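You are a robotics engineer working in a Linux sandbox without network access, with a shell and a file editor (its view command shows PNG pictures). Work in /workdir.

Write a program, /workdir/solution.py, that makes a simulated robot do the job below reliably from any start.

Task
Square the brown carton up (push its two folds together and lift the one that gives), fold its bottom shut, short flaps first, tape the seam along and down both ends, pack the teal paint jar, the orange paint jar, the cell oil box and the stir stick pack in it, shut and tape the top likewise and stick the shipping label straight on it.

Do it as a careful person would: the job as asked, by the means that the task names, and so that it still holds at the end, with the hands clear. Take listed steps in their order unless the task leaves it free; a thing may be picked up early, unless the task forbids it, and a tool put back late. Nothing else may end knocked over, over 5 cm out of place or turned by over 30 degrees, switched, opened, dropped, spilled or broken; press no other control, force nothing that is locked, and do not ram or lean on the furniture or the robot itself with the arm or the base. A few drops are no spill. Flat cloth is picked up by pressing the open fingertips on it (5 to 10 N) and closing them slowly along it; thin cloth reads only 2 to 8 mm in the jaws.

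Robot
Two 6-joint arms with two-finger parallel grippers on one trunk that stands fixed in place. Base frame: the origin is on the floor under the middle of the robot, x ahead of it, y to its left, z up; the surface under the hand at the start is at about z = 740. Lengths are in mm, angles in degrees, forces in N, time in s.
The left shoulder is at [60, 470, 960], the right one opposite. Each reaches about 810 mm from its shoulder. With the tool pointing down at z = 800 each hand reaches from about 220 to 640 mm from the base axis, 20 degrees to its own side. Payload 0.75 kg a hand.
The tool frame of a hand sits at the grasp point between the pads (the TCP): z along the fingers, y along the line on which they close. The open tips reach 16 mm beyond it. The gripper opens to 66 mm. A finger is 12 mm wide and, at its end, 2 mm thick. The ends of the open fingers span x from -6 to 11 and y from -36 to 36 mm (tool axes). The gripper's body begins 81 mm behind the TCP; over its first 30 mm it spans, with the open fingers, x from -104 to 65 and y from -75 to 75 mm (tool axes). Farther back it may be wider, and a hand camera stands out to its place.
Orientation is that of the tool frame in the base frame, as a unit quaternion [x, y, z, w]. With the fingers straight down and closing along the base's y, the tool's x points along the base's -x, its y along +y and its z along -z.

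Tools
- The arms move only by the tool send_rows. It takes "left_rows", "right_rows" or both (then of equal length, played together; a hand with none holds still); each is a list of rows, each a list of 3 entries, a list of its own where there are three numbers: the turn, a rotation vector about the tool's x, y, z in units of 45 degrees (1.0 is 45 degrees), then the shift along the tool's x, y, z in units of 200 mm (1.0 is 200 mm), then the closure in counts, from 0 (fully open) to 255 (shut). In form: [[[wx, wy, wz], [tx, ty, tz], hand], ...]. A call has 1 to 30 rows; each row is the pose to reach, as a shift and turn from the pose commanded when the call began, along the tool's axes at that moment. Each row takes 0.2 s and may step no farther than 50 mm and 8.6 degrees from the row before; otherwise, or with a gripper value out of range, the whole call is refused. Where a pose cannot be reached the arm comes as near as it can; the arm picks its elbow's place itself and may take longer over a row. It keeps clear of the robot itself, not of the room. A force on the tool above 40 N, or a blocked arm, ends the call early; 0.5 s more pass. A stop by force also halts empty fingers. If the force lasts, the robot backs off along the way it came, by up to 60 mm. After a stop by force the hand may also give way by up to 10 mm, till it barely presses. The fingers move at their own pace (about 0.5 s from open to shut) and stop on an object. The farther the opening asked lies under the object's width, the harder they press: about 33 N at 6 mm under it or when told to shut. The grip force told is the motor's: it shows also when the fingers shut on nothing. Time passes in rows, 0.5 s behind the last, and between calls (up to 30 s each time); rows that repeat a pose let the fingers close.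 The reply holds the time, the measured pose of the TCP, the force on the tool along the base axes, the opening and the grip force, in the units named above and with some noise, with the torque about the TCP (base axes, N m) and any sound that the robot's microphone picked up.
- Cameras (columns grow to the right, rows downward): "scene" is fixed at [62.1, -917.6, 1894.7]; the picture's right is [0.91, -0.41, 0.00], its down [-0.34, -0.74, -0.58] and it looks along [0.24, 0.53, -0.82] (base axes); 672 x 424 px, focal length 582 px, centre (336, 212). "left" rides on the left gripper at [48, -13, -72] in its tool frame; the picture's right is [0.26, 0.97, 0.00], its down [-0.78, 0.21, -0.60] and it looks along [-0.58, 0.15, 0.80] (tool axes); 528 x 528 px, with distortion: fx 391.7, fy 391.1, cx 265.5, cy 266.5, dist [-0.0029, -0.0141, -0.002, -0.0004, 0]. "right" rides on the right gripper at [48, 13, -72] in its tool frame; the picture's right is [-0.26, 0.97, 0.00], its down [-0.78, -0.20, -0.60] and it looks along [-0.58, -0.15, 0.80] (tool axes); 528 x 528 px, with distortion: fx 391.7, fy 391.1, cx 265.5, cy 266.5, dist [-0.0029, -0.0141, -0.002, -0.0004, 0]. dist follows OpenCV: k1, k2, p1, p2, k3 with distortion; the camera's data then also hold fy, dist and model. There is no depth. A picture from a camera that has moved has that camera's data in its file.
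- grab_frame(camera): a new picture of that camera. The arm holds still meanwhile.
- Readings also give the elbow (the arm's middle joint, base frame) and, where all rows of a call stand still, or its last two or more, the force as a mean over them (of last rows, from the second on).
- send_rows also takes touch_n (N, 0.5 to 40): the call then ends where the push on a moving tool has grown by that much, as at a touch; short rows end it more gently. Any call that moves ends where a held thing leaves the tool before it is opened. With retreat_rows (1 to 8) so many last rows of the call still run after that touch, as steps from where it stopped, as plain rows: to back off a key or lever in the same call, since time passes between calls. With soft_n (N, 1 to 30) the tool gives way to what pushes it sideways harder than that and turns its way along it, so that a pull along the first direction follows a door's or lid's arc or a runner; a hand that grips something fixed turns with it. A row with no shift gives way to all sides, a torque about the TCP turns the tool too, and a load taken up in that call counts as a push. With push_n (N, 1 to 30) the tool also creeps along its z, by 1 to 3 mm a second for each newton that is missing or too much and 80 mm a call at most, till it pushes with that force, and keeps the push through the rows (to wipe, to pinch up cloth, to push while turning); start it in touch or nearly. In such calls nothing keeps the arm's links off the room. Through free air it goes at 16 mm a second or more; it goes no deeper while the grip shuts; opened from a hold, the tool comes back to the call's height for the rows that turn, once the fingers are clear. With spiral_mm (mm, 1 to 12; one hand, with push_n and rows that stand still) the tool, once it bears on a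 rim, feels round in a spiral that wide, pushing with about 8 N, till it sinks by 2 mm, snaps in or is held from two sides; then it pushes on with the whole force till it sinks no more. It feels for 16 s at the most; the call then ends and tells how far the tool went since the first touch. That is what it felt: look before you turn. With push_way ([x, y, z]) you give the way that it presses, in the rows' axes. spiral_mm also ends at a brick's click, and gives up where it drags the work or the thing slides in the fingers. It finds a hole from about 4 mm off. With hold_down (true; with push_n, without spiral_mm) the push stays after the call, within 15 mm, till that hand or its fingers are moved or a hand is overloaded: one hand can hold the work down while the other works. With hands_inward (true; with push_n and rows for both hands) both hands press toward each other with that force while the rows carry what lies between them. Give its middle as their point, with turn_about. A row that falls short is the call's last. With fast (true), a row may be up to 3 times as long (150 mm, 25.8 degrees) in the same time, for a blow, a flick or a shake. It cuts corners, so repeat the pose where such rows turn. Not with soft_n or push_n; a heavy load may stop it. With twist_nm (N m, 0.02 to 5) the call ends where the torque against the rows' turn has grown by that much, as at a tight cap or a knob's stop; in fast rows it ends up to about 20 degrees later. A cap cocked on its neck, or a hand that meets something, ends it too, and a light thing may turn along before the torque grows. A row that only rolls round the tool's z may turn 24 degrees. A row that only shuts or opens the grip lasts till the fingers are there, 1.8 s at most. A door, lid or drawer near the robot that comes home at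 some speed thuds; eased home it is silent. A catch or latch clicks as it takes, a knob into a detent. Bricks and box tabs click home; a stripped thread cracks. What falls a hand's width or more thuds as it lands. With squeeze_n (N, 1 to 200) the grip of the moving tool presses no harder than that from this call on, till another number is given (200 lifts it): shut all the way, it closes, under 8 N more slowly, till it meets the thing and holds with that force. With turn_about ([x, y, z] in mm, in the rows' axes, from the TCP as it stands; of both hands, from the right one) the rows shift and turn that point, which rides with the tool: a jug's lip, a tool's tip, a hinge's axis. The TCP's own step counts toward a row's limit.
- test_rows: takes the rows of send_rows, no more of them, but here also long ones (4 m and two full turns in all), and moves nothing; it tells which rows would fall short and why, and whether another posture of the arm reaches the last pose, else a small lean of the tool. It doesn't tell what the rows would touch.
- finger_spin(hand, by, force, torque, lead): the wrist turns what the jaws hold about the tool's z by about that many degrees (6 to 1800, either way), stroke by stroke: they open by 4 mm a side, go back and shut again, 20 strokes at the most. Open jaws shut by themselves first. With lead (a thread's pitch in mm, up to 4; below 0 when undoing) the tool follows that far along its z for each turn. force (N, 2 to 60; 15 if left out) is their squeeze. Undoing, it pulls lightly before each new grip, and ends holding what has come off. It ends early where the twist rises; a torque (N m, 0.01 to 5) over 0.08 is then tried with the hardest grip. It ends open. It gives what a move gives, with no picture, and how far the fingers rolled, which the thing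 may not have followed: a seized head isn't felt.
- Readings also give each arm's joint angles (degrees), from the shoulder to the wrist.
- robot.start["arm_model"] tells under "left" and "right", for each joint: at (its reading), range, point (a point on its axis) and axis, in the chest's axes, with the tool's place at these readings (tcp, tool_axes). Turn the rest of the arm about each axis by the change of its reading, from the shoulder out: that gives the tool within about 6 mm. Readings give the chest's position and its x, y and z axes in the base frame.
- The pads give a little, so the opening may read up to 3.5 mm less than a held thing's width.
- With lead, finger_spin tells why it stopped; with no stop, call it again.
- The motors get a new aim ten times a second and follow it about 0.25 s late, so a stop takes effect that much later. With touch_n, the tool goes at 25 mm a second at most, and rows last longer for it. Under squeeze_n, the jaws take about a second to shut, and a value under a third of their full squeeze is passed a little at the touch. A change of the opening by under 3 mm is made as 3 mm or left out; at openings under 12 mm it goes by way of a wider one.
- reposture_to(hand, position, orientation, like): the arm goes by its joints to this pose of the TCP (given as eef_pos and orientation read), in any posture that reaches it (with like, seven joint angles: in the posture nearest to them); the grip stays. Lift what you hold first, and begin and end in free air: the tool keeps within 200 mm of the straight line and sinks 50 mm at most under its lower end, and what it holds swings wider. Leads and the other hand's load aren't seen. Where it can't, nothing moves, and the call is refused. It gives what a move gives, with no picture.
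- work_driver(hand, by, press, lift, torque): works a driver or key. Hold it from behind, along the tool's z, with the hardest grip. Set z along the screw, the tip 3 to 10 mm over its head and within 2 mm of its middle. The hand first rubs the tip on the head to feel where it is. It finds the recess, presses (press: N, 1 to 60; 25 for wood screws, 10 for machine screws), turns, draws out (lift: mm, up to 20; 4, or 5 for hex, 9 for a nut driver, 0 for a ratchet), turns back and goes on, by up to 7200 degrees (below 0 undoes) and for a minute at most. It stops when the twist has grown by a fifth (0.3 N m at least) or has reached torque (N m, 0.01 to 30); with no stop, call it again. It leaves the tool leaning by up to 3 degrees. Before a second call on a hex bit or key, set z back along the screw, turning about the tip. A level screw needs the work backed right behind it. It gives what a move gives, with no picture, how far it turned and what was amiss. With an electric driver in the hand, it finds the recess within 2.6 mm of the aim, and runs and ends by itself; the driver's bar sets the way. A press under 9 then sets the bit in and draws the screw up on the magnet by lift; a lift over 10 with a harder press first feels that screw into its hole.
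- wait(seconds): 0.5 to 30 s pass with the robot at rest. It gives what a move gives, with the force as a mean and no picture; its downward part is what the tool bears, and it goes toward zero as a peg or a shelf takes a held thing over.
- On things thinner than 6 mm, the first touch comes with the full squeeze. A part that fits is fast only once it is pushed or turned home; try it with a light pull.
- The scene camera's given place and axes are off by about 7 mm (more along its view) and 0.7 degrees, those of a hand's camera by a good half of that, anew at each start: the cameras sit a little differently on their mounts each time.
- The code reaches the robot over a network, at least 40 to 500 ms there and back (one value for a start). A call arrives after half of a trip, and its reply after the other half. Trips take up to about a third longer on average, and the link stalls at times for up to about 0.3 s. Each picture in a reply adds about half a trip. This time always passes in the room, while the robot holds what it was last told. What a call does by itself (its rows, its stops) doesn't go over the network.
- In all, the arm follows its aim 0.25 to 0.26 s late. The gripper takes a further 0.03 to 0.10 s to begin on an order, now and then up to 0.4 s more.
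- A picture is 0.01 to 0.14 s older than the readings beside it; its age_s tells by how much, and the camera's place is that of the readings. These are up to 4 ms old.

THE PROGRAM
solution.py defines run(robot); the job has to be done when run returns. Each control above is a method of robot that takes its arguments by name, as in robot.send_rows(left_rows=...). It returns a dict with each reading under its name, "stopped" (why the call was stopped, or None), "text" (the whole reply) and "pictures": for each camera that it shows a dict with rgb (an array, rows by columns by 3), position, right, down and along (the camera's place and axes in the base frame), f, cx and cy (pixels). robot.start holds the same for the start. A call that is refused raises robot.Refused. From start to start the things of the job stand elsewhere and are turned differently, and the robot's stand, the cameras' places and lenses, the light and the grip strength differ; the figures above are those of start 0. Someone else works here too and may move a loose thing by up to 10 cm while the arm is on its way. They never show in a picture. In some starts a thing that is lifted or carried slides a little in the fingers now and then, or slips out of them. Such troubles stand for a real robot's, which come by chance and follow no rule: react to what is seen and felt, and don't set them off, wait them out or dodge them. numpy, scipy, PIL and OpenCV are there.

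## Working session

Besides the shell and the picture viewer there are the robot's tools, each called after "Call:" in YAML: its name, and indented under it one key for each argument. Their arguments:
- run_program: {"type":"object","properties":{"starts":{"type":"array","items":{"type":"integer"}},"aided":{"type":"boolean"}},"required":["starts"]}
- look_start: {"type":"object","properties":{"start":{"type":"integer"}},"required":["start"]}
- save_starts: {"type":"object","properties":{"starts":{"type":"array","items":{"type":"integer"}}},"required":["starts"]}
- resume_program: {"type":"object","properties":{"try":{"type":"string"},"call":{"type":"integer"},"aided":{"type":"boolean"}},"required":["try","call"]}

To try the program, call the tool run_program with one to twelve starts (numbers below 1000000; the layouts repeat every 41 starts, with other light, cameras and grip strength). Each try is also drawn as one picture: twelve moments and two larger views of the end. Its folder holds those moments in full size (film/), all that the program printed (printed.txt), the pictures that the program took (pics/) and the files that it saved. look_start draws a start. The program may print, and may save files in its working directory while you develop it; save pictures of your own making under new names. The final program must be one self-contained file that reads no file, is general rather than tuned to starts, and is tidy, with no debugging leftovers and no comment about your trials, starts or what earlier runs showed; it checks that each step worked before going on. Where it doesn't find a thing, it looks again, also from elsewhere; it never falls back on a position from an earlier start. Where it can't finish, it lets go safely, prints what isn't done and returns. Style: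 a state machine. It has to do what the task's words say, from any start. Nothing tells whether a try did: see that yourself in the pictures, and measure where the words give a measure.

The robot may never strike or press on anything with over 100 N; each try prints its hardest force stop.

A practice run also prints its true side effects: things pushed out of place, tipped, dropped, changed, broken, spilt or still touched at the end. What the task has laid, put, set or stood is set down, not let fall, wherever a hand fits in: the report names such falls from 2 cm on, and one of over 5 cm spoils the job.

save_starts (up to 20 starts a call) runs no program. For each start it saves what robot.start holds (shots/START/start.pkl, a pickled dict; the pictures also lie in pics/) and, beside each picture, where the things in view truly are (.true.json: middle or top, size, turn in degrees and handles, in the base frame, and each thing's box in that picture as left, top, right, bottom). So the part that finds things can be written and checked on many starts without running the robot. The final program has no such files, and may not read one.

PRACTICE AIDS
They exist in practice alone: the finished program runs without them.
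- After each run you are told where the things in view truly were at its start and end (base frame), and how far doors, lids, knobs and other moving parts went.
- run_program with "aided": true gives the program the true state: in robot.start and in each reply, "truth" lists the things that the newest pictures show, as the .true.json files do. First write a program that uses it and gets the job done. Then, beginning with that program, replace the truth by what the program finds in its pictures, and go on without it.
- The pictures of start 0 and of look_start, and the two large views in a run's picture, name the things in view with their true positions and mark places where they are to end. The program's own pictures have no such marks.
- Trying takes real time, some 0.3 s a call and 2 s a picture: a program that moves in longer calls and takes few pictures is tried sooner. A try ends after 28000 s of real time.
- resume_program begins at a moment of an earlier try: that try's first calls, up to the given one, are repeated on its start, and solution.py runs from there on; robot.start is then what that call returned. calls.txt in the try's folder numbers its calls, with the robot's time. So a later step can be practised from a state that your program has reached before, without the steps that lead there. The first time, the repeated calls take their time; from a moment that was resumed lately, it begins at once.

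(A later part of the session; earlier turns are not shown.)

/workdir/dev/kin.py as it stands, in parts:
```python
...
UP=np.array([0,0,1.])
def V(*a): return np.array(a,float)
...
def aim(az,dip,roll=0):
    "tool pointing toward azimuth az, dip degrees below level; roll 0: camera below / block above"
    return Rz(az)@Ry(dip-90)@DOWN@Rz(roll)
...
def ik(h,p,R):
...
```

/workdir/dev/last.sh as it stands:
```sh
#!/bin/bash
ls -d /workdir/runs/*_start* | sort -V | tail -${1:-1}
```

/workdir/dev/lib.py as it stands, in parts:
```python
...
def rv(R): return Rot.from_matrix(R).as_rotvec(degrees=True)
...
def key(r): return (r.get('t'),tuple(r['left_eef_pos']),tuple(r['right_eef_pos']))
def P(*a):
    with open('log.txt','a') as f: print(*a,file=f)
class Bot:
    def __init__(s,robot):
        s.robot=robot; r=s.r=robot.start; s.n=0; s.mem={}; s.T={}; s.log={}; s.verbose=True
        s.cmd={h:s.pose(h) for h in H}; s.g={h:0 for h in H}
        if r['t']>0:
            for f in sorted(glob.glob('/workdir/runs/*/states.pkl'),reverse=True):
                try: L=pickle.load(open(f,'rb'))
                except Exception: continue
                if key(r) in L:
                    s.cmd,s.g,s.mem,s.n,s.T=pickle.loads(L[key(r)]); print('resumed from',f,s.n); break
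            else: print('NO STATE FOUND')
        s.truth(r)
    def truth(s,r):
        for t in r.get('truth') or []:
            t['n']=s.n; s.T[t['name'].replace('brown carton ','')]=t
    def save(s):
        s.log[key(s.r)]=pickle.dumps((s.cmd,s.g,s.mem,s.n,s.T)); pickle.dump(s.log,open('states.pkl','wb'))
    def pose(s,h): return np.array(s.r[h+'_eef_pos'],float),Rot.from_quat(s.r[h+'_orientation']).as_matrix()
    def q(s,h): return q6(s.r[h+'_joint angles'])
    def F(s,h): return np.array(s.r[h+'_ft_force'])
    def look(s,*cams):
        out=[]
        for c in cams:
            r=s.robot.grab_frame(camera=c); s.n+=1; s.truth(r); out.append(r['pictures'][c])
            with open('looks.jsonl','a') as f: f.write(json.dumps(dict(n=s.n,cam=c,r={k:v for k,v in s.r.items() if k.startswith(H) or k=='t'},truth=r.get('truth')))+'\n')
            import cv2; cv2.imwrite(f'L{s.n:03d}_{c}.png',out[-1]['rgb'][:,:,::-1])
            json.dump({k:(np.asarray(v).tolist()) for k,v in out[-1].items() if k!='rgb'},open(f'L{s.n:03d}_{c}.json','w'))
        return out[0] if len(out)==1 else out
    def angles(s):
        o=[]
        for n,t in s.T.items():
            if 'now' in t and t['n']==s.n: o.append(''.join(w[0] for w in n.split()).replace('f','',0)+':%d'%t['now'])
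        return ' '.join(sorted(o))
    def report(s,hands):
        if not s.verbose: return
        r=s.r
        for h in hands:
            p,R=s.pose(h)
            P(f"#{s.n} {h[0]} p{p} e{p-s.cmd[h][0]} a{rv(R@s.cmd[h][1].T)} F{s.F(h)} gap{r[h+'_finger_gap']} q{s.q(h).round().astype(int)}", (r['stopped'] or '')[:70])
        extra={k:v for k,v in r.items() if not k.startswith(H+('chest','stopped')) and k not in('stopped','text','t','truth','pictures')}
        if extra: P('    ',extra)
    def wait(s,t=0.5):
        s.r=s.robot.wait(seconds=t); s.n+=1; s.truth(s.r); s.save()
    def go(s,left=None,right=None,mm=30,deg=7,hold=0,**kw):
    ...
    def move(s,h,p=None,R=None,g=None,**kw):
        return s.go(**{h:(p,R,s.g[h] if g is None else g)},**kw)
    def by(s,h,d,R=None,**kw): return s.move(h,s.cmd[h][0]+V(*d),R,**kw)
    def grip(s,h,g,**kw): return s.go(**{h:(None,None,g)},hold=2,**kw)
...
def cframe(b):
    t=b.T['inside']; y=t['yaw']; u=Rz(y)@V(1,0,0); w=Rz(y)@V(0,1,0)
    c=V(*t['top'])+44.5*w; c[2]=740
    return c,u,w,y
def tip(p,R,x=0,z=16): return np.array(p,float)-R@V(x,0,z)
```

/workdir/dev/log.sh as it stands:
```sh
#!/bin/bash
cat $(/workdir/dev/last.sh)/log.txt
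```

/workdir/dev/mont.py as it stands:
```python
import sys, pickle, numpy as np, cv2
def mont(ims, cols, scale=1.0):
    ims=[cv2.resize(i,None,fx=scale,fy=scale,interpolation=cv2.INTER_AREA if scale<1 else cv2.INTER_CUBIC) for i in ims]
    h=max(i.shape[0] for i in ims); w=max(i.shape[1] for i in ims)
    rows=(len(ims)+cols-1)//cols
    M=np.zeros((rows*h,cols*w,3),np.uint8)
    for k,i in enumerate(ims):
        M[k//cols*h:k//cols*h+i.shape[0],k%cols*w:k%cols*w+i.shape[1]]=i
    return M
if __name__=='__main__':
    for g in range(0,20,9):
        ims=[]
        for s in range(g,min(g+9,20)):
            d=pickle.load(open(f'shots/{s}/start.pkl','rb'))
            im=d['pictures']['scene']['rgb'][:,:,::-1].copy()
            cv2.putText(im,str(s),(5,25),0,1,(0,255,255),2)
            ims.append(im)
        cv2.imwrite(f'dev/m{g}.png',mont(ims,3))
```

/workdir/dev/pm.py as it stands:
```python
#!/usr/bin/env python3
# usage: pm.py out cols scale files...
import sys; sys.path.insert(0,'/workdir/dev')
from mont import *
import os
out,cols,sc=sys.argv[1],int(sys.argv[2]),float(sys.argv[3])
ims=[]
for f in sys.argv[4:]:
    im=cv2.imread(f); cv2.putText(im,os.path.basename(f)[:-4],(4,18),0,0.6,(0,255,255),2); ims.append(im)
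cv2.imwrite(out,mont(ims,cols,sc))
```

Call:
resume_program:
  try: "runs/007_start7"
  call: 9
  aided: true

```text
start 7: the program ran to its end; ended at 58 s after 52 calls; force stops 1, the hardest at 41 N; side effects: none; picture: runs/008_start7/film.png
truly, at the start (base frame, mm): brown carton middle [393.0, -88.0, 742.0], turned -87.0 degrees; teal paint jar middle [440.0, 258.0, 769.0], turned -91.0 degrees; brown carton inside top [349.0, -90.0, 818.0], turned -87.0 degrees; orange paint jar middle [438.0, 158.0, 769.0], turned -91.0 degrees; cell oil box middle [341.0, 275.0, 766.0], turned -91.0 degrees; stir stick pack middle [339.0, 172.0, 761.0], turned -91.0 degrees; shipping label middle [576.0, 122.0, 815.0], turned -91.0 degrees; order board middle [384.0, 209.0, 744.0], turned -91.0 degrees; brown carton left bottom flap middle [307.0, -62.0, 748.0], turned to 0.0 degrees (shut 90.0, open 0.0); brown carton front bottom flap middle [305.0, -92.0, 742.0], turned to 0.0 degrees (shut 90.0, open 0.0); brown carton left wall middle [392.0, -58.0, 748.0], turned to 2.0 degrees (shut 90.0, open 0.0); brown carton back bottom flap middle [312.0, -242.0, 751.0], turned to 0.0 degrees (shut 90.0, open 0.0); brown carton back wall middle [401.0, -238.0, 751.0], turned to 178.0 degrees (shut 90.0, open 0.0); brown carton left top flap middle [477.0, -53.0, 748.0], turned to 0.0 degrees (shut 90.0, open 0.0); brown carton front top flap middle [482.0, -83.0, 742.0], turned to 0.0 degrees (shut 90.0, open 0.0); brown carton right bottom flap middle [318.0, -272.0, 744.0], turned to -0.0 degrees (shut 90.0, open 0.0)
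truly, at the end (base frame, mm): brown carton middle [393.0, -88.0, 742.0], turned -87.0 degrees; teal paint jar middle [440.0, 258.0, 769.0], turned -91.0 degrees; brown carton inside top [349.0, -90.0, 818.0], turned -87.0 degrees; orange paint jar middle [438.0, 158.0, 769.0], turned -91.0 degrees; cell oil box middle [341.0, 275.0, 766.0], turned -91.0 degrees; stir stick pack middle [339.0, 172.0, 761.0], turned -91.0 degrees; shipping label middle [576.0, 122.0, 815.0], turned -91.0 degrees; brown carton left wall middle [392.0, -58.0, 748.0], turned to 2.0 degrees (shut 90.0, open 0.0); brown carton right wall middle [403.0, -268.0, 744.0], turned to 2.0 degrees (shut 90.0, open 0.0); brown carton left top flap middle [477.0, -53.0, 748.0], turned to 0.0 degrees (shut 90.0, open 0.0); brown carton left bottom flap middle [307.0, -62.0, 748.0], turned to 0.0 degrees (shut 90.0, open 0.0); brown carton back wall middle [401.0, -238.0, 751.0], turned to 178.0 degrees (shut 90.0, open 0.0); brown carton right top flap middle [487.0, -263.0, 744.0], turned to -0.0 degrees (shut 90.0, open 0.0); brown carton right bottom flap middle [318.0, -272.0, 744.0], turned to -0.0 degrees (shut 90.0, open 0.0); brown carton front top flap middle [482.0, -83.0, 742.0], turned to 0.0 degrees (shut 90.0, open 0.0); brown carton front bottom flap middle [305.0, -92.0, 742.0], turned to 0.0 degrees (shut 90.0, open 0.0)
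truly, parts that move: brown carton left bottom flap turns from 90 (shut) to 0 (open) degrees: 0 at the start, 0 to 0 on the way, 0 at the end; brown carton front bottom flap turns from 90 (shut) to 0 (open) degrees: 0 at the start, 0 to 0 on the way, 0 at the end; brown carton left wall turns from 90 (shut) to 0 (open) degrees: 2 at the start, 2 to 2 on the way, 2 at the end; brown carton back bottom flap turns from 90 (shut) to 0 (open) degrees: 0 at the start, 0 to 0 on the way, 0 at the end; brown carton back wall turns from 90 (shut) to 0 (open) degrees: 178 at the start, 178 to 178 on the way, 178 at the end; brown carton left top flap turns from 90 (shut) to 0 (open) degrees: 0 at the start, 0 to 0 on the way, 0 at the end; brown carton front top flap turns from 90 (shut) to 0 (open) degrees: 0 at the start, 0 to 0 on the way, 0 at the end; brown carton right bottom flap turns from 90 (shut) to 0 (open) degrees: -0 at the start, -0 to -0 on the way, -0 at the end
NO STATE FOUND
```

```bash
cd /workdir; dev/log.sh; cat runs/007_start7/printed.txt | head -5
```

```text
#1 r p[ 408.9 -364.7  778.2] e[-0.1  0.3  1.2] a[ 0.2  0.2 -0.1] F[ 0.8  0.9 -5.4] gap66.0 q[   3   26  119   40   43 -122] 
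2 right [ 409. -365.  774.] [-0.2  0.5  4.4] 778.4 [-1.9 -0.4 -0.8] [ 0.3 -0.2  0.4] None
3 right [ 409. -365.  771.] [2.6 0.1 7.2] 778.2 [-2.1 -0.8  1.7] [ 0.  -0.9  0.1] None
4 right [ 409. -365.  768.] [ 3.3 -0.3  8.1] 776.1 [-3.  -1.6  3.1] [-0.  -1.1 -0.1] None
5 right [ 409. -365.  765.] [ 3.2 -0.3  8.3] 773.3 [-3.9 -0.1  4. ] [ 0.  -0.9 -0.2] None
6 right [ 409. -365.  762.] [ 3.2 -0.1  8.5] 770.5 [-3.9 -0.4  4. ] [ 0.  -1.  -0.1] None
7 right [ 409. -365.  759.] [ 3.1 -0.1  8.8] 767.8 [-3.9  0.1  3.6] [ 0.  -0.9 -0.2] None
8 right [ 409. -365.  756.] [ 3.2 -0.1  9.6] 765.6 [-3.7 -0.9  3.2] [ 0.  -0.9 -0.2] None
9 right [ 409. -365.  753.] [ 2.7 -0.4  9. ] 762.0 [-4.3 -1.   2.8] [ 0.  -0.9 -0.2] None
10 right [ 409. -365.  750.] [ 2.9 -0.7 11.8] 761.8 [-8.  -3.2 13.6] [ 0.  -0.9 -0.4] None
11 right [ 409. -365.  747.] [ 3.5 -0.9 14.7] 761.7 [-11.7  -6.5  24.3] [ 0.3 -0.7 -0.8] None
12 right [ 409. -365.  744.] [ 3.6 -1.1 17.7] 761.7 [-14.6  -6.1  30.6] [ 0.4 -0.6 -1.2] None
13 right [ 412.5 -366.4  761.6] [0. 0. 0.] 761.6 [-2.1  0.1  3. ] [ 0.7 -0.3 -1.9] stopped in row 1 (right hand): the force on the tool passed its limit at 41 N (the readings are from after the stop); the commanded pose is now the measured one
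14 right [ 412.5 -366.4  758.6] [0.  0.  3.1] 761.7 [-2.2 -0.8  5.7] [ 0.7 -0.3 -1.9] None
15 right [ 412.5 -366.4  755.6] [ 0.  -0.2  6.1] 761.7 [-7.3 -2.7 15.4] [ 0.9 -0.3 -1.9] None
16 right [ 412.5 -366.4  752.6] [ 0.2 -0.6  9. ] 761.6 [-9.  -4.3 24. ] [ 1.2 -0.1 -2.4] None
17 right [ 412.5 -366.4  749.6] [ 0.3 -0.7 11.9] 761.5 [-8.5 -5.5 29.5] [ 1.1 -0.2 -2.5] None
18 right [ 412.5 -366.4  752.6] [ 0.3 -0.7  8.9] 761.5 [-8.3 -6.6 26.9] [ 1.2 -0.1 -2.4] None
19 right [ 412.5 -366.4  755.6] [ 0.2 -0.7  5.9] 761.5 [-5.2 -3.4 19.1] [ 1.   0.  -2.5] None
20 right [ 412.5 -366.4  758.6] [ 0.1 -0.5  3. ] 761.6 [ 0.4 -2.1  9.1] [ 1.   0.  -2.5] None
21 right [ 412.5 -366.4  761.6] [ 0.  -0.4  0. ] 761.6 [-1.2 -0.7  5.3] [ 0.9 -0.  -2.3] None
22 right [ 412.5 -366.4  764.6] [-0.6 -0.3 -3.2] 761.4 [ 2.8  1.3 -4. ] [ 0.6 -0.1 -1.8] None
23 right [ 412.5 -366.4  767.6] [-0.7 -1.1 -4.6] 763.0 [ 4.5 -0.6 -5.8] [ 0.3 -0.2 -1.4] None
24 right [ 412.5 -366.4  770.6] [-0.8 -1.3 -3.8] 766.8 [ 6.6  0.5 -6.2] [ 0.3 -0.3 -1.4] None
25 right [ 412.5 -366.4  773.6] [-0.8 -1.3 -4.7] 768.9 [ 7.5  0.3 -5.8] [ 0.3 -0.3 -1.5] None
26 right [ 412.5 -366.4  776.6] [-0.4 -1.2 -4.5] 772.1 [ 7.1  1.4 -5.9] [ 0.3 -0.3 -1.5] None
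27 right [ 412.5 -366.4  779.6] [-0.7 -1.4 -4.5] 775.1 [ 5.9  0.3 -5.4] [ 0.4 -0.2 -1.5] None
28 right [ 412.5 -366.4  782.6] [-0.9 -1.3 -4.7] 777.9 [ 5.2  0.3 -6.5] [ 0.4 -0.2 -1.5] None
29 right [ 412.5 -366.4  785.6] [-1.  -0.7 -5.2] 780.4 [ 4.9  0.2 -6. ] [ 0.3 -0.1 -1.6] None
30 right [ 412.5 -366.4  788.6] [-0.3 -0.5 -4.4] 784.2 [ 5.6  0.2 -5.9] [ 0.3 -0.3 -1.6] None
31 right [ 412.5 -366.4  791.6] [-0.8 -0.4 -5. ] 786.6 [ 5.4  0.6 -5.5] [ 0.3 -0.1 -1.6] None
32 right [ 412.5 -366.4  794.6] [-1.4 -0.7 -5.1] 789.5 [ 3.9 -0.1 -5.9] [ 0.3 -0.  -1.3] None
33 right [ 412.5 -366.4  797.6] [-2.  -0.6 -5.5] 792.1 [ 2.2  0.8 -5.6] [ 0.3  0.2 -1.4] None
35 left [384.1  34.1 760.4] [-2.8  0.4 -1.4] 759.0 [-3.3  3.4  2.6] [ 0.6  0.4 -0.4] None
36 left [384.1  34.1 757.4] [-2.  -0.9  2.2] 759.6 [-2.   2.1  3. ] [ 0.3  0.  -0.3] None
37 left [384.1  34.1 754.4] [-1.8 -0.8  3.8] 758.2 [-4.1  3.6  4.8] [ 0.2 -0.1 -0.5] None
38 left [384.1  34.1 751.4] [-1.4 -0.9  6.7] 758.1 [-7.4  8.9 10.4] [ 0.   0.1 -0.3] None
39 left [384.1  34.1 748.4] [-0.2 -1.5  9.6] 758.0 [-9.1 11.  15. ] [-0.4 -0.2 -0.2] None
40 left [384.1  34.1 745.4] [ 0.4 -1.6 12.6] 758.0 [-11.4  13.   20.6] [-0.7 -0.1 -0. ] None
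41 left [384.1  34.1 742.4] [ 0.8 -1.9 15.5] 757.9 [-13.   15.5  24.2] [-0.7 -0.2  0. ] None
42 left [384.1  34.1 739.4] [ 1.9 -2.7 18.3] 757.7 [-13.7  17.4  26. ] [-1.  -0.4  0.1] None
43 left [384.1  34.1 736.4] [ 3.6 -3.9 21.3] 757.7 [-16.1  19.1  29. ] [-1.3 -0.6  0.2] None
44 left [384.1  34.1 739.4] [ 3.5 -3.9 18.1] 757.5 [-13.   15.1  24.9] [-1.1 -0.6 -0. ] None
45 left [384.1  34.1 742.4] [ 3.1 -3.8 15.1] 757.5 [-9.8 11.2 18.2] [-0.9 -0.9 -0.3] None
46 left [384.1  34.1 745.4] [ 3.  -3.7 12.3] 757.7 [-7.3  7.9 15.2] [-0.7 -1.1 -0.4] None
47 left [384.1  34.1 748.4] [ 2.6 -3.7  9.4] 757.8 [-1.4  1.3  8.7] [-0.5 -1.1 -0.7] None
48 left [384.1  34.1 751.4] [ 2.2 -3.9  6.2] 757.6 [ 1.9 -3.5  3. ] [-0.3 -1.4 -1.1] None
49 left [384.1  34.1 754.4] [ 1.8 -3.1  3.2] 757.6 [ 2.3 -3.8 -0.1] [-0.1 -1.5 -1.1] None
50 left [384.1  34.1 757.4] [ 1.7 -3.   0.4] 757.8 [ 7.4 -7.3 -2.5] [-0.1 -1.  -0.7] None
51 left [384.1  34.1 760.4] [ 1.4 -2.7 -2.4] 758.0 [ 5.8 -6.8 -3. ] [-0.1 -0.9 -0.7] None
52 left [384.1  34.1 763.4] [ 0.2 -1.3 -5.2] 758.2 [ 6.7 -6.6 -6.1] [ 0.1 -0.5 -0.5] None
#1 l p[385.9  34.9 881.9] e[-1.2  2.6  2.5] a[ 0.7 -0.   0.2] F[-5.8  7.3  1.9] gap0.0 q[ 47  26  95  31  32 -52] 
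#1 r p[ 404.7 -350.   877.8] e[-2.7  4.1 -1.3] a[ 0.4  0.1 -0.1] F[-6.6 -0.4 -0.2] gap33.0 q[   6   11  117   31   55 -106] 
#2 l p[388.7  30.7 792.3] e[ 1.6 -1.6  7.9] a[ 0.  -0.5 -0.2] F[-0.5 -0.9  2.9] gap0.0 q[ 47  37  97  49  22 -72] 
#2 r p[ 411.  -349.4  788.4] e[3.6 4.7 4.3] a[ 0.9 -0.4  0.5] F[1.1 0.5 3.4] gap33.0 q[   6   24  119   40   42 -120] 
#6 l p[384.1  34.  755.3] e[0. 0. 0.] a[ 0.8  0.5 -0.6] F[-0.8  0.5 -2.3] gap0.0 q[ 47  42  96  56  20 -80] stopped in row 8 (left hand): the force on the tool changed by as much as was asked; the commanded pose now lies on the row's line, as far along as the tool got
```

```bash
cd /workdir; ls runs/007_start7 runs/008_start7 | head -40 | tr '\n' ' '; python3 -c "
import pickle
print(list(pickle.load(open('runs/007_start7/states.pkl','rb')))[3:7])
print(list(pickle.load(open('runs/008_start7/states.pkl','rb')))[:2])"; head -12 runs/008_start7/calls.txt | tr '\n' ';'; head -12 runs/007_start7/calls.txt | tr '\n' ';'
```

```text
runs/007_start7: L003_scene.json L003_scene.png L004_left.json L004_left.png L005_right.json L005_right.png L010_scene.json L010_scene.png L011_left.json L011_left.png L012_right.json L012_right.png L018_scene.json L018_scene.png L019_left.json L019_left.png L020_right.json L020_right.png calls.txt film film.png looks.jsonl pics printed.txt solution.py states.pkl  runs/008_start7: calls.txt film film.png log.txt printed.txt solution.py states.pkl [(9.4, (384.1, 34.0, 755.3), (408.8, -349.5, 776.7)), (10.3, (384.1, 34.0, 755.3), (408.1, -349.8, 776.7)), (11.2, (384.1, 34.0, 755.3), (407.9, -349.7, 777.3)), (12.9, (384.1, 34.0, 755.3), (406.5, -344.6, 777.9))]
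[(12.1, (384.1, 34.1, 755.4), (408.9, -364.7, 778.2)), (12.9, (384.1, 34.1, 755.4), (408.8, -364.5, 778.4))]
1 3.4 s send_rows;2 4.9 s send_rows;3 5.1 s grab_frame;4 5.4 s grab_frame;5 5.7 s grab_frame;6 8.0 s send_rows;7 9.4 s send_rows;8 10.3 s send_rows;9 11.2 s send_rows;10 12.1 s send_rows;11 12.9 s send_rows;12 13.8 s send_rows;1 3.4 s send_rows;2 4.9 s send_rows;3 5.1 s grab_frame;4 5.4 s grab_frame;5 5.7 s grab_frame;6 8.0 s send_rows;7 9.4 s send_rows;8 10.3 s send_rows;9 11.2 s send_rows;10 11.4 s grab_frame;11 11.6 s grab_frame;12 11.9 s grab_frame;
```

```bash
cd /workdir; python3 - <<'E'
s=open('dev/lib.py').read()
a=s.index("            for f in sorted(glob"); b=s.index("        s.truth(r)\n    def truth")
s=s[:a]+'''            best=(1e9,None,None); k0=key(r)
            for f in sorted(glob.glob('/workdir/runs/*/states.pkl'),reverse=True)[:60]:
                try: L=pickle.load(open(f,'rb'))
                except Exception: continue
                for k,v in L.items():
                    d=abs(k[0]-k0[0])*2+np.abs(V(*k[1],*k[2])-V(*k0[1],*k0[2])).sum()
                    if d<best[0]-1e-6: best=(d,f,v)
            s.cmd,s.g,s.mem,s.n,s.T=pickle.loads(best[2]); P('resumed from',best[1],s.n,'dist %.1f'%best[0])
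'''+s[b:]
s=s.replace("    def save(s):\n","""    def save(s):
        with open('moves.jsonl','a') as f: f.write(json.dumps(dict(n=s.n,cmd={h:[s.cmd[h][0].tolist(),s.cmd[h][1].tolist()] for h in H},r={k:v for k,v in s.r.items() if k.startswith(H) or k in('t','stopped','truth')}))+'\\n')
""")
s=s.replace("    def by(s,","""    def settle(s,**goal):
        s.go(**{h:(s.cmd[h][0]+p-s.pose(h)[0],R@s.pose(h)[1].T@s.cmd[h][1]) for h,(p,R) in goal.items()})
    def reach(s,h,p,R=None,g=None,**kw):
        R=s.cmd[h][1] if R is None else R
        s.move(h,p,R,g,**kw); s.settle(**{h:(np.array(p,float),R)})
    def by(s,""")
s=s.replace("{s.q(h).round().astype(int)}\",","{s.q(h).round().astype(int)}\",s.angles(),")
open('dev/lib.py','w').write(s)
E
cat > solution.py <<'E'
import sys; sys.path.insert(0,'/workdir/dev')
from lib import *
def run(robot):
    b=Bot(robot)
    c,u,w,y=cframe(b)
    RL=aim(y+10,55); RR=aim(y+180,65)
    pl=c-120*u; pr=c+270*u
    b.go(left=(tip(pl+UP*120,RL,11),RL,255),right=(tip(pr+UP*120,RR,11),RR,128))
    b.go(left=(tip(pl+UP*25,RL,11),RL),right=(tip(pr+UP*25,RR,11),RR))
    b.go(left=(tip(pl-UP*6,RL,11),RL),right=(tip(pr-UP*5,RR,11),RR),mm=8)
    b.look('scene','left','right')
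    b.by('right',(0,0,9))
    for i in range(7):
        b.by('right',-6*u); P(b.F('left'),b.T['inside']['top'])
    b.look('scene','left','right')
E
```

```text
(no output)
```

Call:
run_program:
  starts: [7]
  aided: true

```text
start 7: the program ran to its end; ended at 15 s after 17 calls; force stops 0; side effects: kit box right is still touched; kit box left is still touched; picture: runs/009_start7/film.png
truly, at the start (base frame, mm): brown carton middle [393.0, -88.0, 742.0], turned -87.0 degrees; teal paint jar middle [440.0, 258.0, 769.0], turned -91.0 degrees; brown carton inside top [349.0, -90.0, 818.0], turned -87.0 degrees; orange paint jar middle [438.0, 158.0, 769.0], turned -91.0 degrees; cell oil box middle [341.0, 275.0, 766.0], turned -91.0 degrees; stir stick pack middle [339.0, 172.0, 761.0], turned -91.0 degrees; shipping label middle [576.0, 122.0, 815.0], turned -91.0 degrees; order board middle [384.0, 209.0, 744.0], turned -91.0 degrees; brown carton left bottom flap middle [307.0, -62.0, 748.0], turned to 0.0 degrees (shut 90.0, open 0.0); brown carton front bottom flap middle [305.0, -92.0, 742.0], turned to 0.0 degrees (shut 90.0, open 0.0); brown carton left wall middle [392.0, -58.0, 748.0], turned to 2.0 degrees (shut 90.0, open 0.0); brown carton back bottom flap middle [312.0, -242.0, 751.0], turned to 0.0 degrees (shut 90.0, open 0.0); brown carton back wall middle [401.0, -238.0, 751.0], turned to 178.0 degrees (shut 90.0, open 0.0); brown carton left top flap middle [477.0, -53.0, 748.0], turned to 0.0 degrees (shut 90.0, open 0.0); brown carton front top flap middle [482.0, -83.0, 742.0], turned to 0.0 degrees (shut 90.0, open 0.0); brown carton right bottom flap middle [318.0, -272.0, 744.0], turned to -0.0 degrees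 (shut 90.0, open 0.0)
truly, at the end (base frame, mm): brown carton middle [395.0, -70.0, 742.0], turned -88.0 degrees; teal paint jar middle [440.0, 258.0, 769.0], turned -91.0 degrees; brown carton inside top [351.0, -71.0, 819.0], turned -88.0 degrees; orange paint jar middle [438.0, 158.0, 769.0], turned -91.0 degrees; cell oil box middle [341.0, 275.0, 766.0], turned -91.0 degrees; stir stick pack middle [339.0, 172.0, 761.0], turned -91.0 degrees; shipping label middle [576.0, 122.0, 815.0], turned -91.0 degrees; brown carton left wall middle [394.0, -39.0, 749.0], turned to 2.0 degrees (shut 90.0, open 0.0); brown carton right wall middle [402.0, -250.0, 746.0], turned to 2.0 degrees (shut 90.0, open 0.0); brown carton left top flap middle [479.0, -36.0, 749.0], turned to 0.0 degrees (shut 90.0, open 0.0); brown carton back wall middle [401.0, -219.0, 752.0], turned to 178.0 degrees (shut 90.0, open 0.0); brown carton right top flap middle [487.0, -246.0, 746.0], turned to -0.0 degrees (shut 90.0, open 0.0); brown carton right bottom flap middle [318.0, -253.0, 746.0], turned to -0.0 degrees (shut 90.0, open 0.0); brown carton left bottom flap middle [309.0, -43.0, 749.0], turned to 0.0 degrees (shut 90.0, open 0.0); brown carton front top flap middle [484.0, -66.0, 742.0], turned to 0.0 degrees (shut 90.0, open 0.0); brown carton back top flap middle [490.0, -216.0, 752.0], turned to 0.0 degrees (shut 90.0, open 0.0)
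truly, parts that move: brown carton left bottom flap turns from 90 (shut) to 0 (open) degrees: 0 at the start, 0 to 0 on the way, 0 at the end; brown carton front bottom flap turns from 90 (shut) to 0 (open) degrees: 0 at the start, 0 to 0 on the way, 0 at the end; brown carton left wall turns from 90 (shut) to 0 (open) degrees: 2 at the start, 2 to 2 on the way, 2 at the end; brown carton back bottom flap turns from 90 (shut) to 0 (open) degrees: 0 at the start, 0 to 0 on the way, 0 at the end; brown carton back wall turns from 90 (shut) to 0 (open) degrees: 178 at the start, 178 to 178 on the way, 178 at the end; brown carton left top flap turns from 90 (shut) to 0 (open) degrees: 0 at the start, 0 to 0 on the way, 0 at the end; brown carton front top flap turns from 90 (shut) to 0 (open) degrees: 0 at the start, 0 to 0 on the way, 0 at the end; brown carton right bottom flap turns from 90 (shut) to 0 (open) degrees: -0 at the start, -0 to -0 on the way, -0 at the end
```

```bash
cd /workdir; dev/log.sh | cut -c1-200; P=$(dev/last.sh); dev/pm.py dev/a.png 3 0.9 $P/L*.png
```

```text
#1 l p[385.9  34.9 881.9] e[-1.2  2.6  2.5] a[ 0.7 -0.   0.2] F[-5.8  7.3  1.9] gap0.0 q[ 47  26  95  31  32 -52] bbf:0 btf:0 bw:178 lbf:0 ltf:0 lw:2 rbf:0 rtf:0 rw:2 
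#1 r p[ 404.7 -350.   877.8] e[-2.7  4.1 -1.3] a[ 0.4  0.1 -0.1] F[-6.6 -0.4 -0.2] gap33.0 q[   6   11  117   31   55 -106] bbf:0 btf:0 bw:178 lbf:0 ltf:0 lw:2 rbf:0 rtf:0 rw:2 
#2 l p[388.7  30.7 792.3] e[ 1.6 -1.6  7.9] a[ 0.  -0.5 -0.2] F[-0.5 -0.9  2.9] gap0.0 q[ 47  37  97  49  22 -72] bbf:0 btf:0 bw:178 lbf:0 ltf:0 lw:2 rbf:0 rtf:0 rw:2 
#2 r p[ 411.  -349.4  788.4] e[3.6 4.7 4.3] a[ 0.9 -0.4  0.5] F[1.1 0.5 3.4] gap33.0 q[   6   24  119   40   42 -120] bbf:0 btf:0 bw:178 lbf:0 ltf:0 lw:2 rbf:0 rtf:0 rw:2 
#3 l p[387.2  32.  757.8] e[ 0.1 -0.3  4.4] a[ 0.1 -0.4 -0.1] F[-2.2  1.6  2.9] gap0.0 q[ 47  42  96  58  19 -82] bbf:0 btf:0 bw:178 lbf:0 ltf:0 lw:2 rbf:0 rtf:0 rw:2 
#3 r p[ 411.6 -349.7  761.3] e[4.2 4.4 7.2] a[ 1.  -0.5 -0. ] F[-2.8 -1.9 13.8] gap33.8 q[   5   29  119   44   39 -124] bbf:0 btf:0 bw:178 lbf:0 ltf:0 lw:2 rbf:0 rtf:0 rw:2 
#7 r p[ 410.3 -349.9  761.3] e[ 2.9  4.2 -1.8] a[ 0.9  0.  -0.3] F[ 8.   1.5 -4.3] gap32.8 q[   5   29  119   43   39 -123] bbf:0 btf:0 bw:178 lbf:0 ltf:0 lw:2 rbf:0 rtf:0 rw:2 
#8 r p[ 408.6 -346.2  761.1] e[ 1.5  1.9 -2. ] a[ 0.8  0.2 -0.1] F[ 5.4 -0.1 -3.1] gap33.0 q[   6   29  119   43   39 -123] bbf:0 btf:0 bw:178 lbf:0 ltf:0 lw:2 rbf:0 rtf:0 rw:2 
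[-0.5  1.7  4.4] [348.0, -88.0, 818.0]
#9 r p[ 407.3 -341.7  761. ] e[ 0.5  0.4 -2.1] a[ 0.8  0.4 -0.1] F[ 6.6 -0.1 -3.9] gap33.0 q[   7   29  119   43   39 -122] bbf:0 bw:178 ftf:0 lbf:0 ltf:0 lw:2 rbf:0 rtf:0 rw:2 
[-0.8  1.1  3.8] [347.0, -83.0, 819.0]
#10 r p[ 406.7 -336.6  761. ] e[ 0.2 -0.5 -2.1] a[ 0.7  0.5 -0.2] F[ 5.1 -0.6 -2.6] gap33.0 q[   8   29  119   44   39 -121] bbf:0 bw:178 ftf:0 lbf:0 ltf:0 lw:2 rbf:0 rtf:0 rw:2 
[-0.1  1.1  3.7] [347.0, -79.0, 818.0]
#11 r p[ 408.  -335.8  760.7] e[ 1.9 -5.7 -2.4] a[ 0.6  0.4 -1.2] F[ 4.  -4.4 -2.7] gap33.0 q[   8   29  119   44   38 -120] btf:0 bw:178 ftf:0 lbf:0 ltf:0 lw:2 rbf:0 rtf:0 rw:2 
[-1.7  2.5  5.3] [347.0, -77.0, 819.0]
#12 r p[ 408.3 -334.8  760.8] e[  2.5 -10.7  -2.3] a[ 0.4  0.4 -1.6] F[ 1.7 -7.5  0.2] gap33.2 q[   8   28  119   44   38 -120] btf:0 bw:178 ftf:0 lbf:0 ltf:0 lw:2 rbf:0 rtf:0 rw:2 
[-0.6  2.8  5.8] [347.0, -76.0, 819.0]
#13 r p[ 409.1 -333.5  760.8] e[  3.6 -15.4  -2.3] a[ 0.2  0.3 -1.9] F[ 1.3 -9.6  0.2] gap33.0 q[   8   28  119   44   38 -119] btf:0 bw:178 ftf:0 lbf:0 ltf:0 lw:2 rbf:0 rtf:0 rw:2 
[-3.   4.8  6.9] [349.0, -75.0, 819.0]
#14 r p[ 409.3 -331.1  760.9] e[  4.1 -18.9  -2.2] a[ 0.1  0.2 -2.2] F[  0.9 -10.2  -1.7] gap33.0 q[   9   28  119   44   37 -119] btf:0 bw:178 ftf:0 lbf:0 ltf:0 lw:2 rbf:0 rtf:0 rw:2 
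[-2.9  5.3  7.3] [350.0, -72.0, 819.0]
```

View /workdir/dev/a.png

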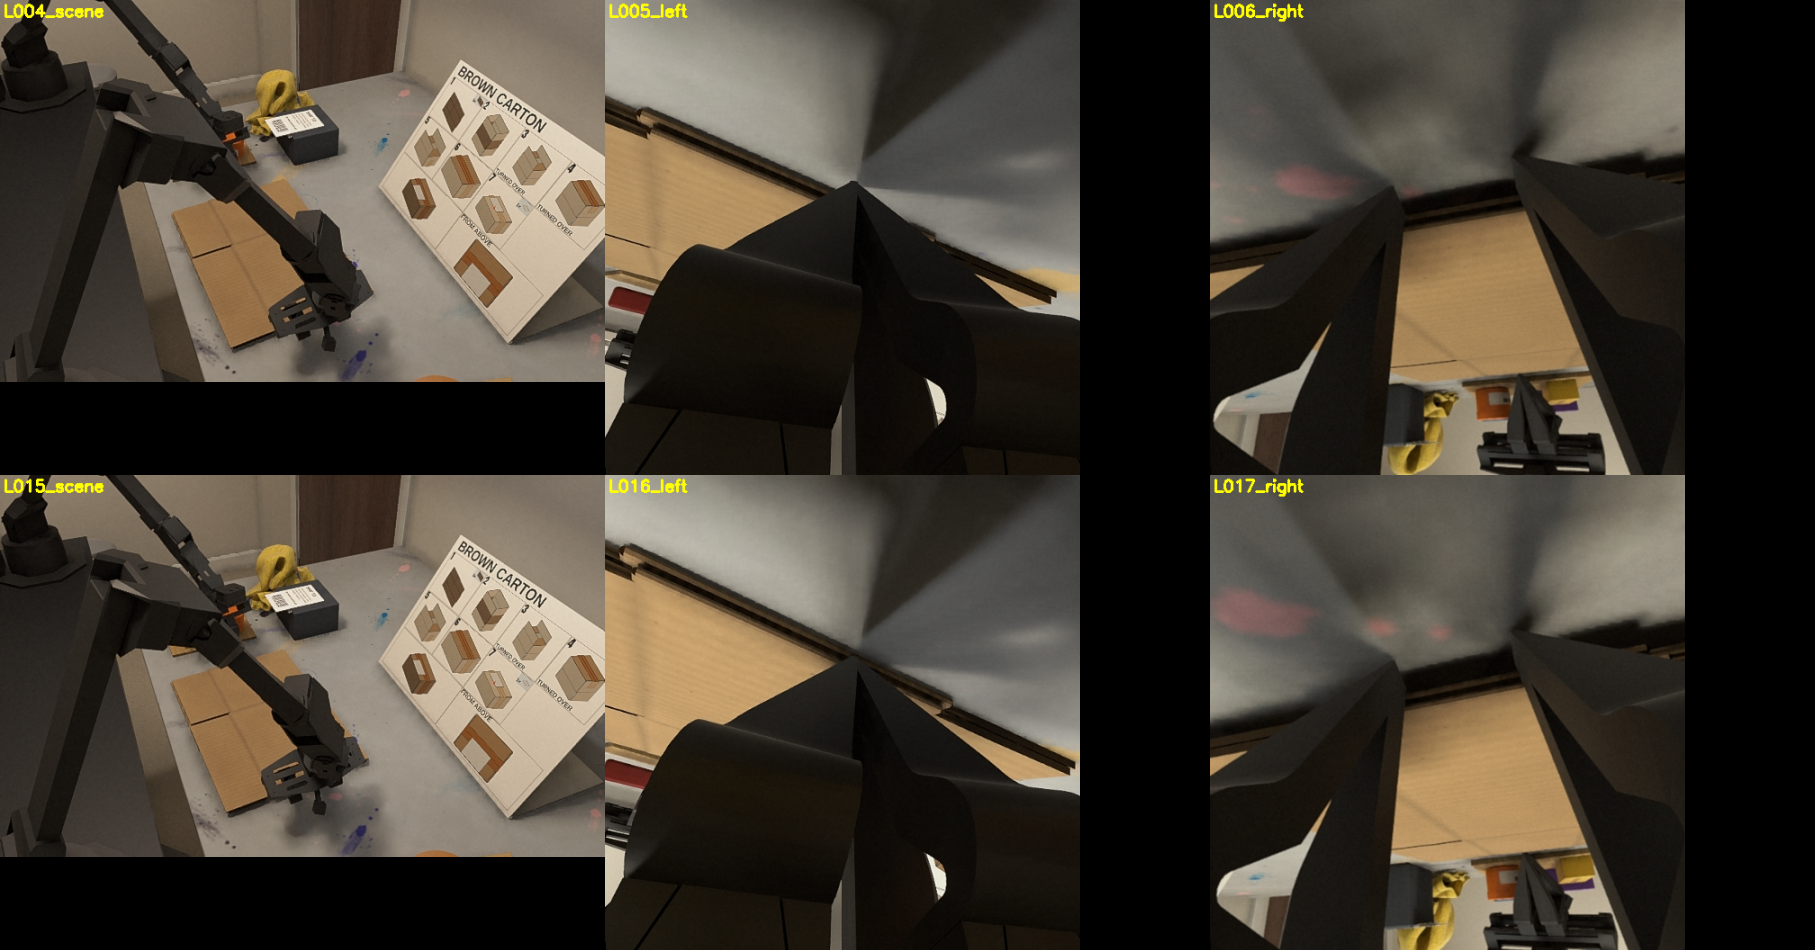

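```bash
cd /workdir; python3 - <<'E'
s=open('dev/lib.py').read()
a=s.index("    def angles(s)"); b=s.index("    def report")
s=s[:a]+'''    def angles(s):
        T={n:t for n,t in s.T.items() if t['n']==s.n}
        g=lambda n:('%d'%T[n]['now'] if n in T else '-')
        w=[T[n]['now'] if n!='back wall' else 180-T[n]['now'] for n in ('left wall','right wall','back wall') if n in T]
        o='W'+('%d'%w[0] if w else '-')
        for e in ('bottom','top'): o+=' '+e[0].upper()+':'+','.join(g(f'{a} {e} flap') for a in ('left','right','front','back'))
        if 'inside' in T: o+=' in'+str([int(x) for x in T['inside']['top']+[T['inside']['yaw']]]).replace(' ','')
        return o
'''+s[b:]
s=s.replace(" a{rv(R@s.cmd[h][1].T)} F{s.F(h)} gap{r[h+'_finger_gap']} q{s.q(h).round().astype(int)}"," F{s.F(h).round().astype(int)} g{r[h+'_finger_gap']:.0f}")
s=s.replace("p{p} e{p-s.cmd[h][0]}","p{p.round().astype(int)} e{(p-s.cmd[h][0]).round().astype(int)}")
open('dev/lib.py','w').write(s)
E
cat > solution.py <<'E'
import sys; sys.path.insert(0,'/workdir/dev')
from lib import *
def run(robot):
    b=Bot(robot)
    c,u,w,y=cframe(b)
    p0=b.cmd['right'][0]; R=b.cmd['right'][1]
    for a in (5,10,15,20,30,40,50,60,70,80,90):
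        t=np.radians(a)
        b.move('right',p0+u*150*(np.cos(t)-1)+UP*(150*np.sin(t)*(1 if a<30 else 0.9)+3),mm=10)
        if a in(20,50,90): b.look('scene','right')
    b.by('right',u*60);b.look('scene','right')
    for i in range(3): b.wait(3); P(b.angles())
E
```

```text
(no output)
```

Call:
resume_program:
  try: "runs/009_start7"
  call: 12
  aided: true

```text
start 7: the program ran to its end; ended at 42 s after 23 calls; force stops 0; side effects: none; picture: runs/010_start7/film.png
truly, at the start (base frame, mm): brown carton middle [393.0, -88.0, 742.0], turned -87.0 degrees; teal paint jar middle [440.0, 258.0, 769.0], turned -91.0 degrees; brown carton inside top [349.0, -90.0, 818.0], turned -87.0 degrees; orange paint jar middle [438.0, 158.0, 769.0], turned -91.0 degrees; cell oil box middle [341.0, 275.0, 766.0], turned -91.0 degrees; stir stick pack middle [339.0, 172.0, 761.0], turned -91.0 degrees; shipping label middle [576.0, 122.0, 815.0], turned -91.0 degrees; order board middle [384.0, 209.0, 744.0], turned -91.0 degrees; brown carton left bottom flap middle [307.0, -62.0, 748.0], turned to 0.0 degrees (shut 90.0, open 0.0); brown carton front bottom flap middle [305.0, -92.0, 742.0], turned to 0.0 degrees (shut 90.0, open 0.0); brown carton left wall middle [392.0, -58.0, 748.0], turned to 2.0 degrees (shut 90.0, open 0.0); brown carton back bottom flap middle [312.0, -242.0, 751.0], turned to 0.0 degrees (shut 90.0, open 0.0); brown carton back wall middle [401.0, -238.0, 751.0], turned to 178.0 degrees (shut 90.0, open 0.0); brown carton left top flap middle [477.0, -53.0, 748.0], turned to 0.0 degrees (shut 90.0, open 0.0); brown carton front top flap middle [482.0, -83.0, 742.0], turned to 0.0 degrees (shut 90.0, open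 0.0); brown carton right bottom flap middle [318.0, -272.0, 744.0], turned to -0.0 degrees (shut 90.0, open 0.0)
truly, at the end (base frame, mm): brown carton middle [416.0, -57.0, 742.0], turned -88.0 degrees; teal paint jar middle [440.0, 258.0, 769.0], turned -91.0 degrees; orange paint jar middle [438.0, 158.0, 769.0], turned -91.0 degrees; cell oil box middle [341.0, 275.0, 766.0], turned -91.0 degrees; stir stick pack middle [339.0, 172.0, 761.0], turned -91.0 degrees; shipping label middle [576.0, 122.0, 815.0], turned -91.0 degrees; brown carton left wall middle [415.0, -27.0, 748.0], turned to 2.0 degrees (shut 90.0, open 0.0); brown carton left top flap middle [500.0, -23.0, 748.0], turned to 0.2 degrees (shut 90.0, open 0.0); brown carton left bottom flap middle [330.0, -30.0, 748.0], turned to 0.2 degrees (shut 90.0, open 0.0); brown carton front top flap middle [505.0, -53.0, 742.0], turned to 0.1 degrees (shut 90.0, open 0.0); brown carton back wall middle [422.0, -207.0, 751.0], turned to 178.0 degrees (shut 90.0, open 0.0); brown carton front bottom flap middle [327.0, -60.0, 742.0], turned to 0.1 degrees (shut 90.0, open 0.0); order board middle [384.0, 209.0, 744.0], turned -91.0 degrees; brown carton right wall middle [424.0, -237.0, 744.0], turned to 2.0 degrees (shut 90.0, open 0.0); brown carton back bottom flap middle [334.0, -210.0, 751.0], turned to 0.5 degrees (shut 90.0, open 0.0); brown carton right bottom flap middle [339.0, -240.0, 744.0], turned to -0.0 degrees (shut 90.0, open 0.0)
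truly, parts that move: brown carton left bottom flap turns from 90 (shut) to 0 (open) degrees: 0 at the start, 0 to 0.2 on the way, 0.2 at the end; brown carton front bottom flap turns from 90 (shut) to 0 (open) degrees: 0 at the start, 0 to 0.1 on the way, 0.1 at the end; brown carton left wall turns from 90 (shut) to 0 (open) degrees: 2 at the start, 2 to 2.1 on the way, 2 at the end; brown carton back bottom flap turns from 90 (shut) to 0 (open) degrees: 0 at the start, 0 to 0.5 on the way, 0.5 at the end; brown carton back wall turns from 90 (shut) to 0 (open) degrees: 178 at the start, 178 to 178 on the way, 178 at the end; brown carton left top flap turns from 90 (shut) to 0 (open) degrees: 0 at the start, 0 to 0.2 on the way, 0.2 at the end; brown carton front top flap turns from 90 (shut) to 0 (open) degrees: 0 at the start, 0 to 0.1 on the way, 0.1 at the end; brown carton right bottom flap turns from 90 (shut) to 0 (open) degrees: -0 at the start, -0 to -0 on the way, -0 at the end
```

```bash
cd /workdir; dev/log.sh | cut -c1-200; P=$(dev/last.sh); dev/pm.py dev/a.png 4 0.65 $P/L*scene.png $P/L*right.png
```

```text
resumed from /workdir/runs/009_start7/states.pkl 12 dist 0.5
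#13 r p[ 409 -334  773] e[  3 -10  -7] F[ 5 -5 -6] g33 W2 B:0,0,-,- T:0,0,0,0 in[348,-73,823,-87] 
#14 r p[ 408 -333  786] e[  3 -11  -7] F[ 4 -6 -6] g33 W2 B:0,0,-,- T:0,0,0,0 in[348,-69,826,-87] 
#15 r p[ 408 -331  799] e[  2 -12  -6] F[ 2 -6 -5] g33 W2 B:0,0,-,- T:0,0,0,0 in[348,-65,830,-87] 
#16 r p[ 406 -329  810] e[  1 -14  -7] F[-1 -7 -5] g33 W2 B:0,0,-,- T:0,0,0,0 in[348,-62,833,-88] 
#19 r p[ 407 -324  826] e[  2 -20  -8] F[  0 -11  -4] g33 W2 B:0,0,-,- T:0,0,0,0 in[350,-55,837,-88] 
#20 r p[ 411 -317  844] e[  7 -28  -9] F[ -1 -15  -2] g33 W2 B:0,0,-,- T:0,0,0,0 in[354,-46,842,-88] 
#21 r p[ 416 -309  862] e[ 13 -38  -7] F[ -2 -19  -1] g33 W2 B:0,0,-,- T:0,0,0,0 in[359,-37,846,-88] 
#24 r p[ 422 -299  877] e[ 20 -49  -6] F[ -3 -26   3] g33 W2 B:0,0,-,- T:0,0,0,0 in[365,-27,849,-88] 
#25 r p[ 427 -295  883] e[0 0 0] F[3 1 1] g33 W2 B:0,0,0,- T:0,0,0,- in[370,-23,850,-88] stopped in row 3 (right hand): the arm was blocked (hand on something 
     {'stops so far': 1}
#26 r p[ 394 -204  894] e[-5 -4 -5] F[-4 -2 -1] g33 W2 B:0,-,0,0 T:0,-,0,- in[371,-59,818,-88] 
     {'stops so far': 1}
#27 r p[ 394 -179  900] e[-4 -4 -1] F[-7 -4  0] g33 W2 B:0,-,0,0 T:0,-,0,- in[371,-59,818,-88] 
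     {'stops so far': 1}
#30 r p[ 399 -236  898] e[-2 -2 -3] F[ 8  4 -3] g33 W2 B:0,-,0,0 T:0,-,0,- in[371,-59,818,-88] 
     {'stops so far': 1}
W2 B:0,0,0,0 T:0,-,0,-
W2 B:0,0,0,0 T:0,-,0,-
W2 B:0,0,0,0 T:0,-,0,-
```

View /workdir/dev/a.png

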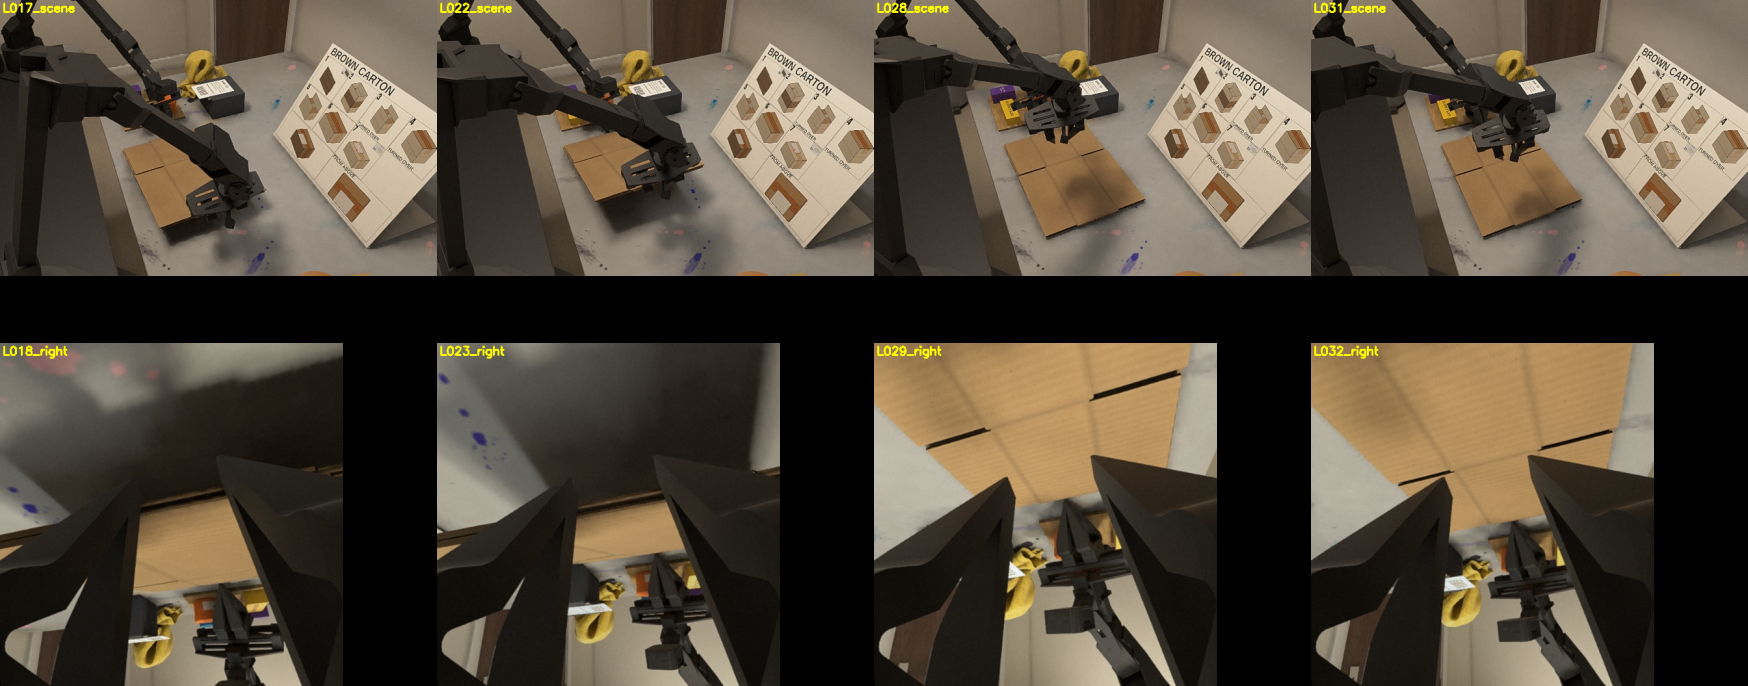

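```bash
cd /workdir; cat > solution.py <<'E'
import sys; sys.path.insert(0,'/workdir/dev')
from lib import *
def run(robot):
    b=Bot(robot)
    c,u,w,y=cframe(b)
    RL=aim(y,55,90); RR=aim(y+180,75,90)
    print(ik('left',c-120*u+UP*20,RL),ik('right',c+270*u+UP*20,RR),RR[:,1]@u)
    pl=c-120*u; pr=c+270*u
    sg=np.sign(RR[:,1]@u)
    TL=lambda z: pl+UP*z-RL@V(2,0,16)
    TR=lambda z: pr+UP*z-RR@V(2,sg*33,16)
    b.go(left=(TL(120),RL,255),right=(TR(120),RR,0))
    b.go(left=(TL(25),RL),right=(TR(25),RR))
    b.go(left=(TL(-7),RL),right=(TR(-5),RR),mm=8)
    b.by('right',(0,0,9))
    for i in range(10):
        b.by('right',-6*u)
        if i==4: b.look('scene','left','right')
    b.look('scene','left','right')
E
```

```text
(no output)
```

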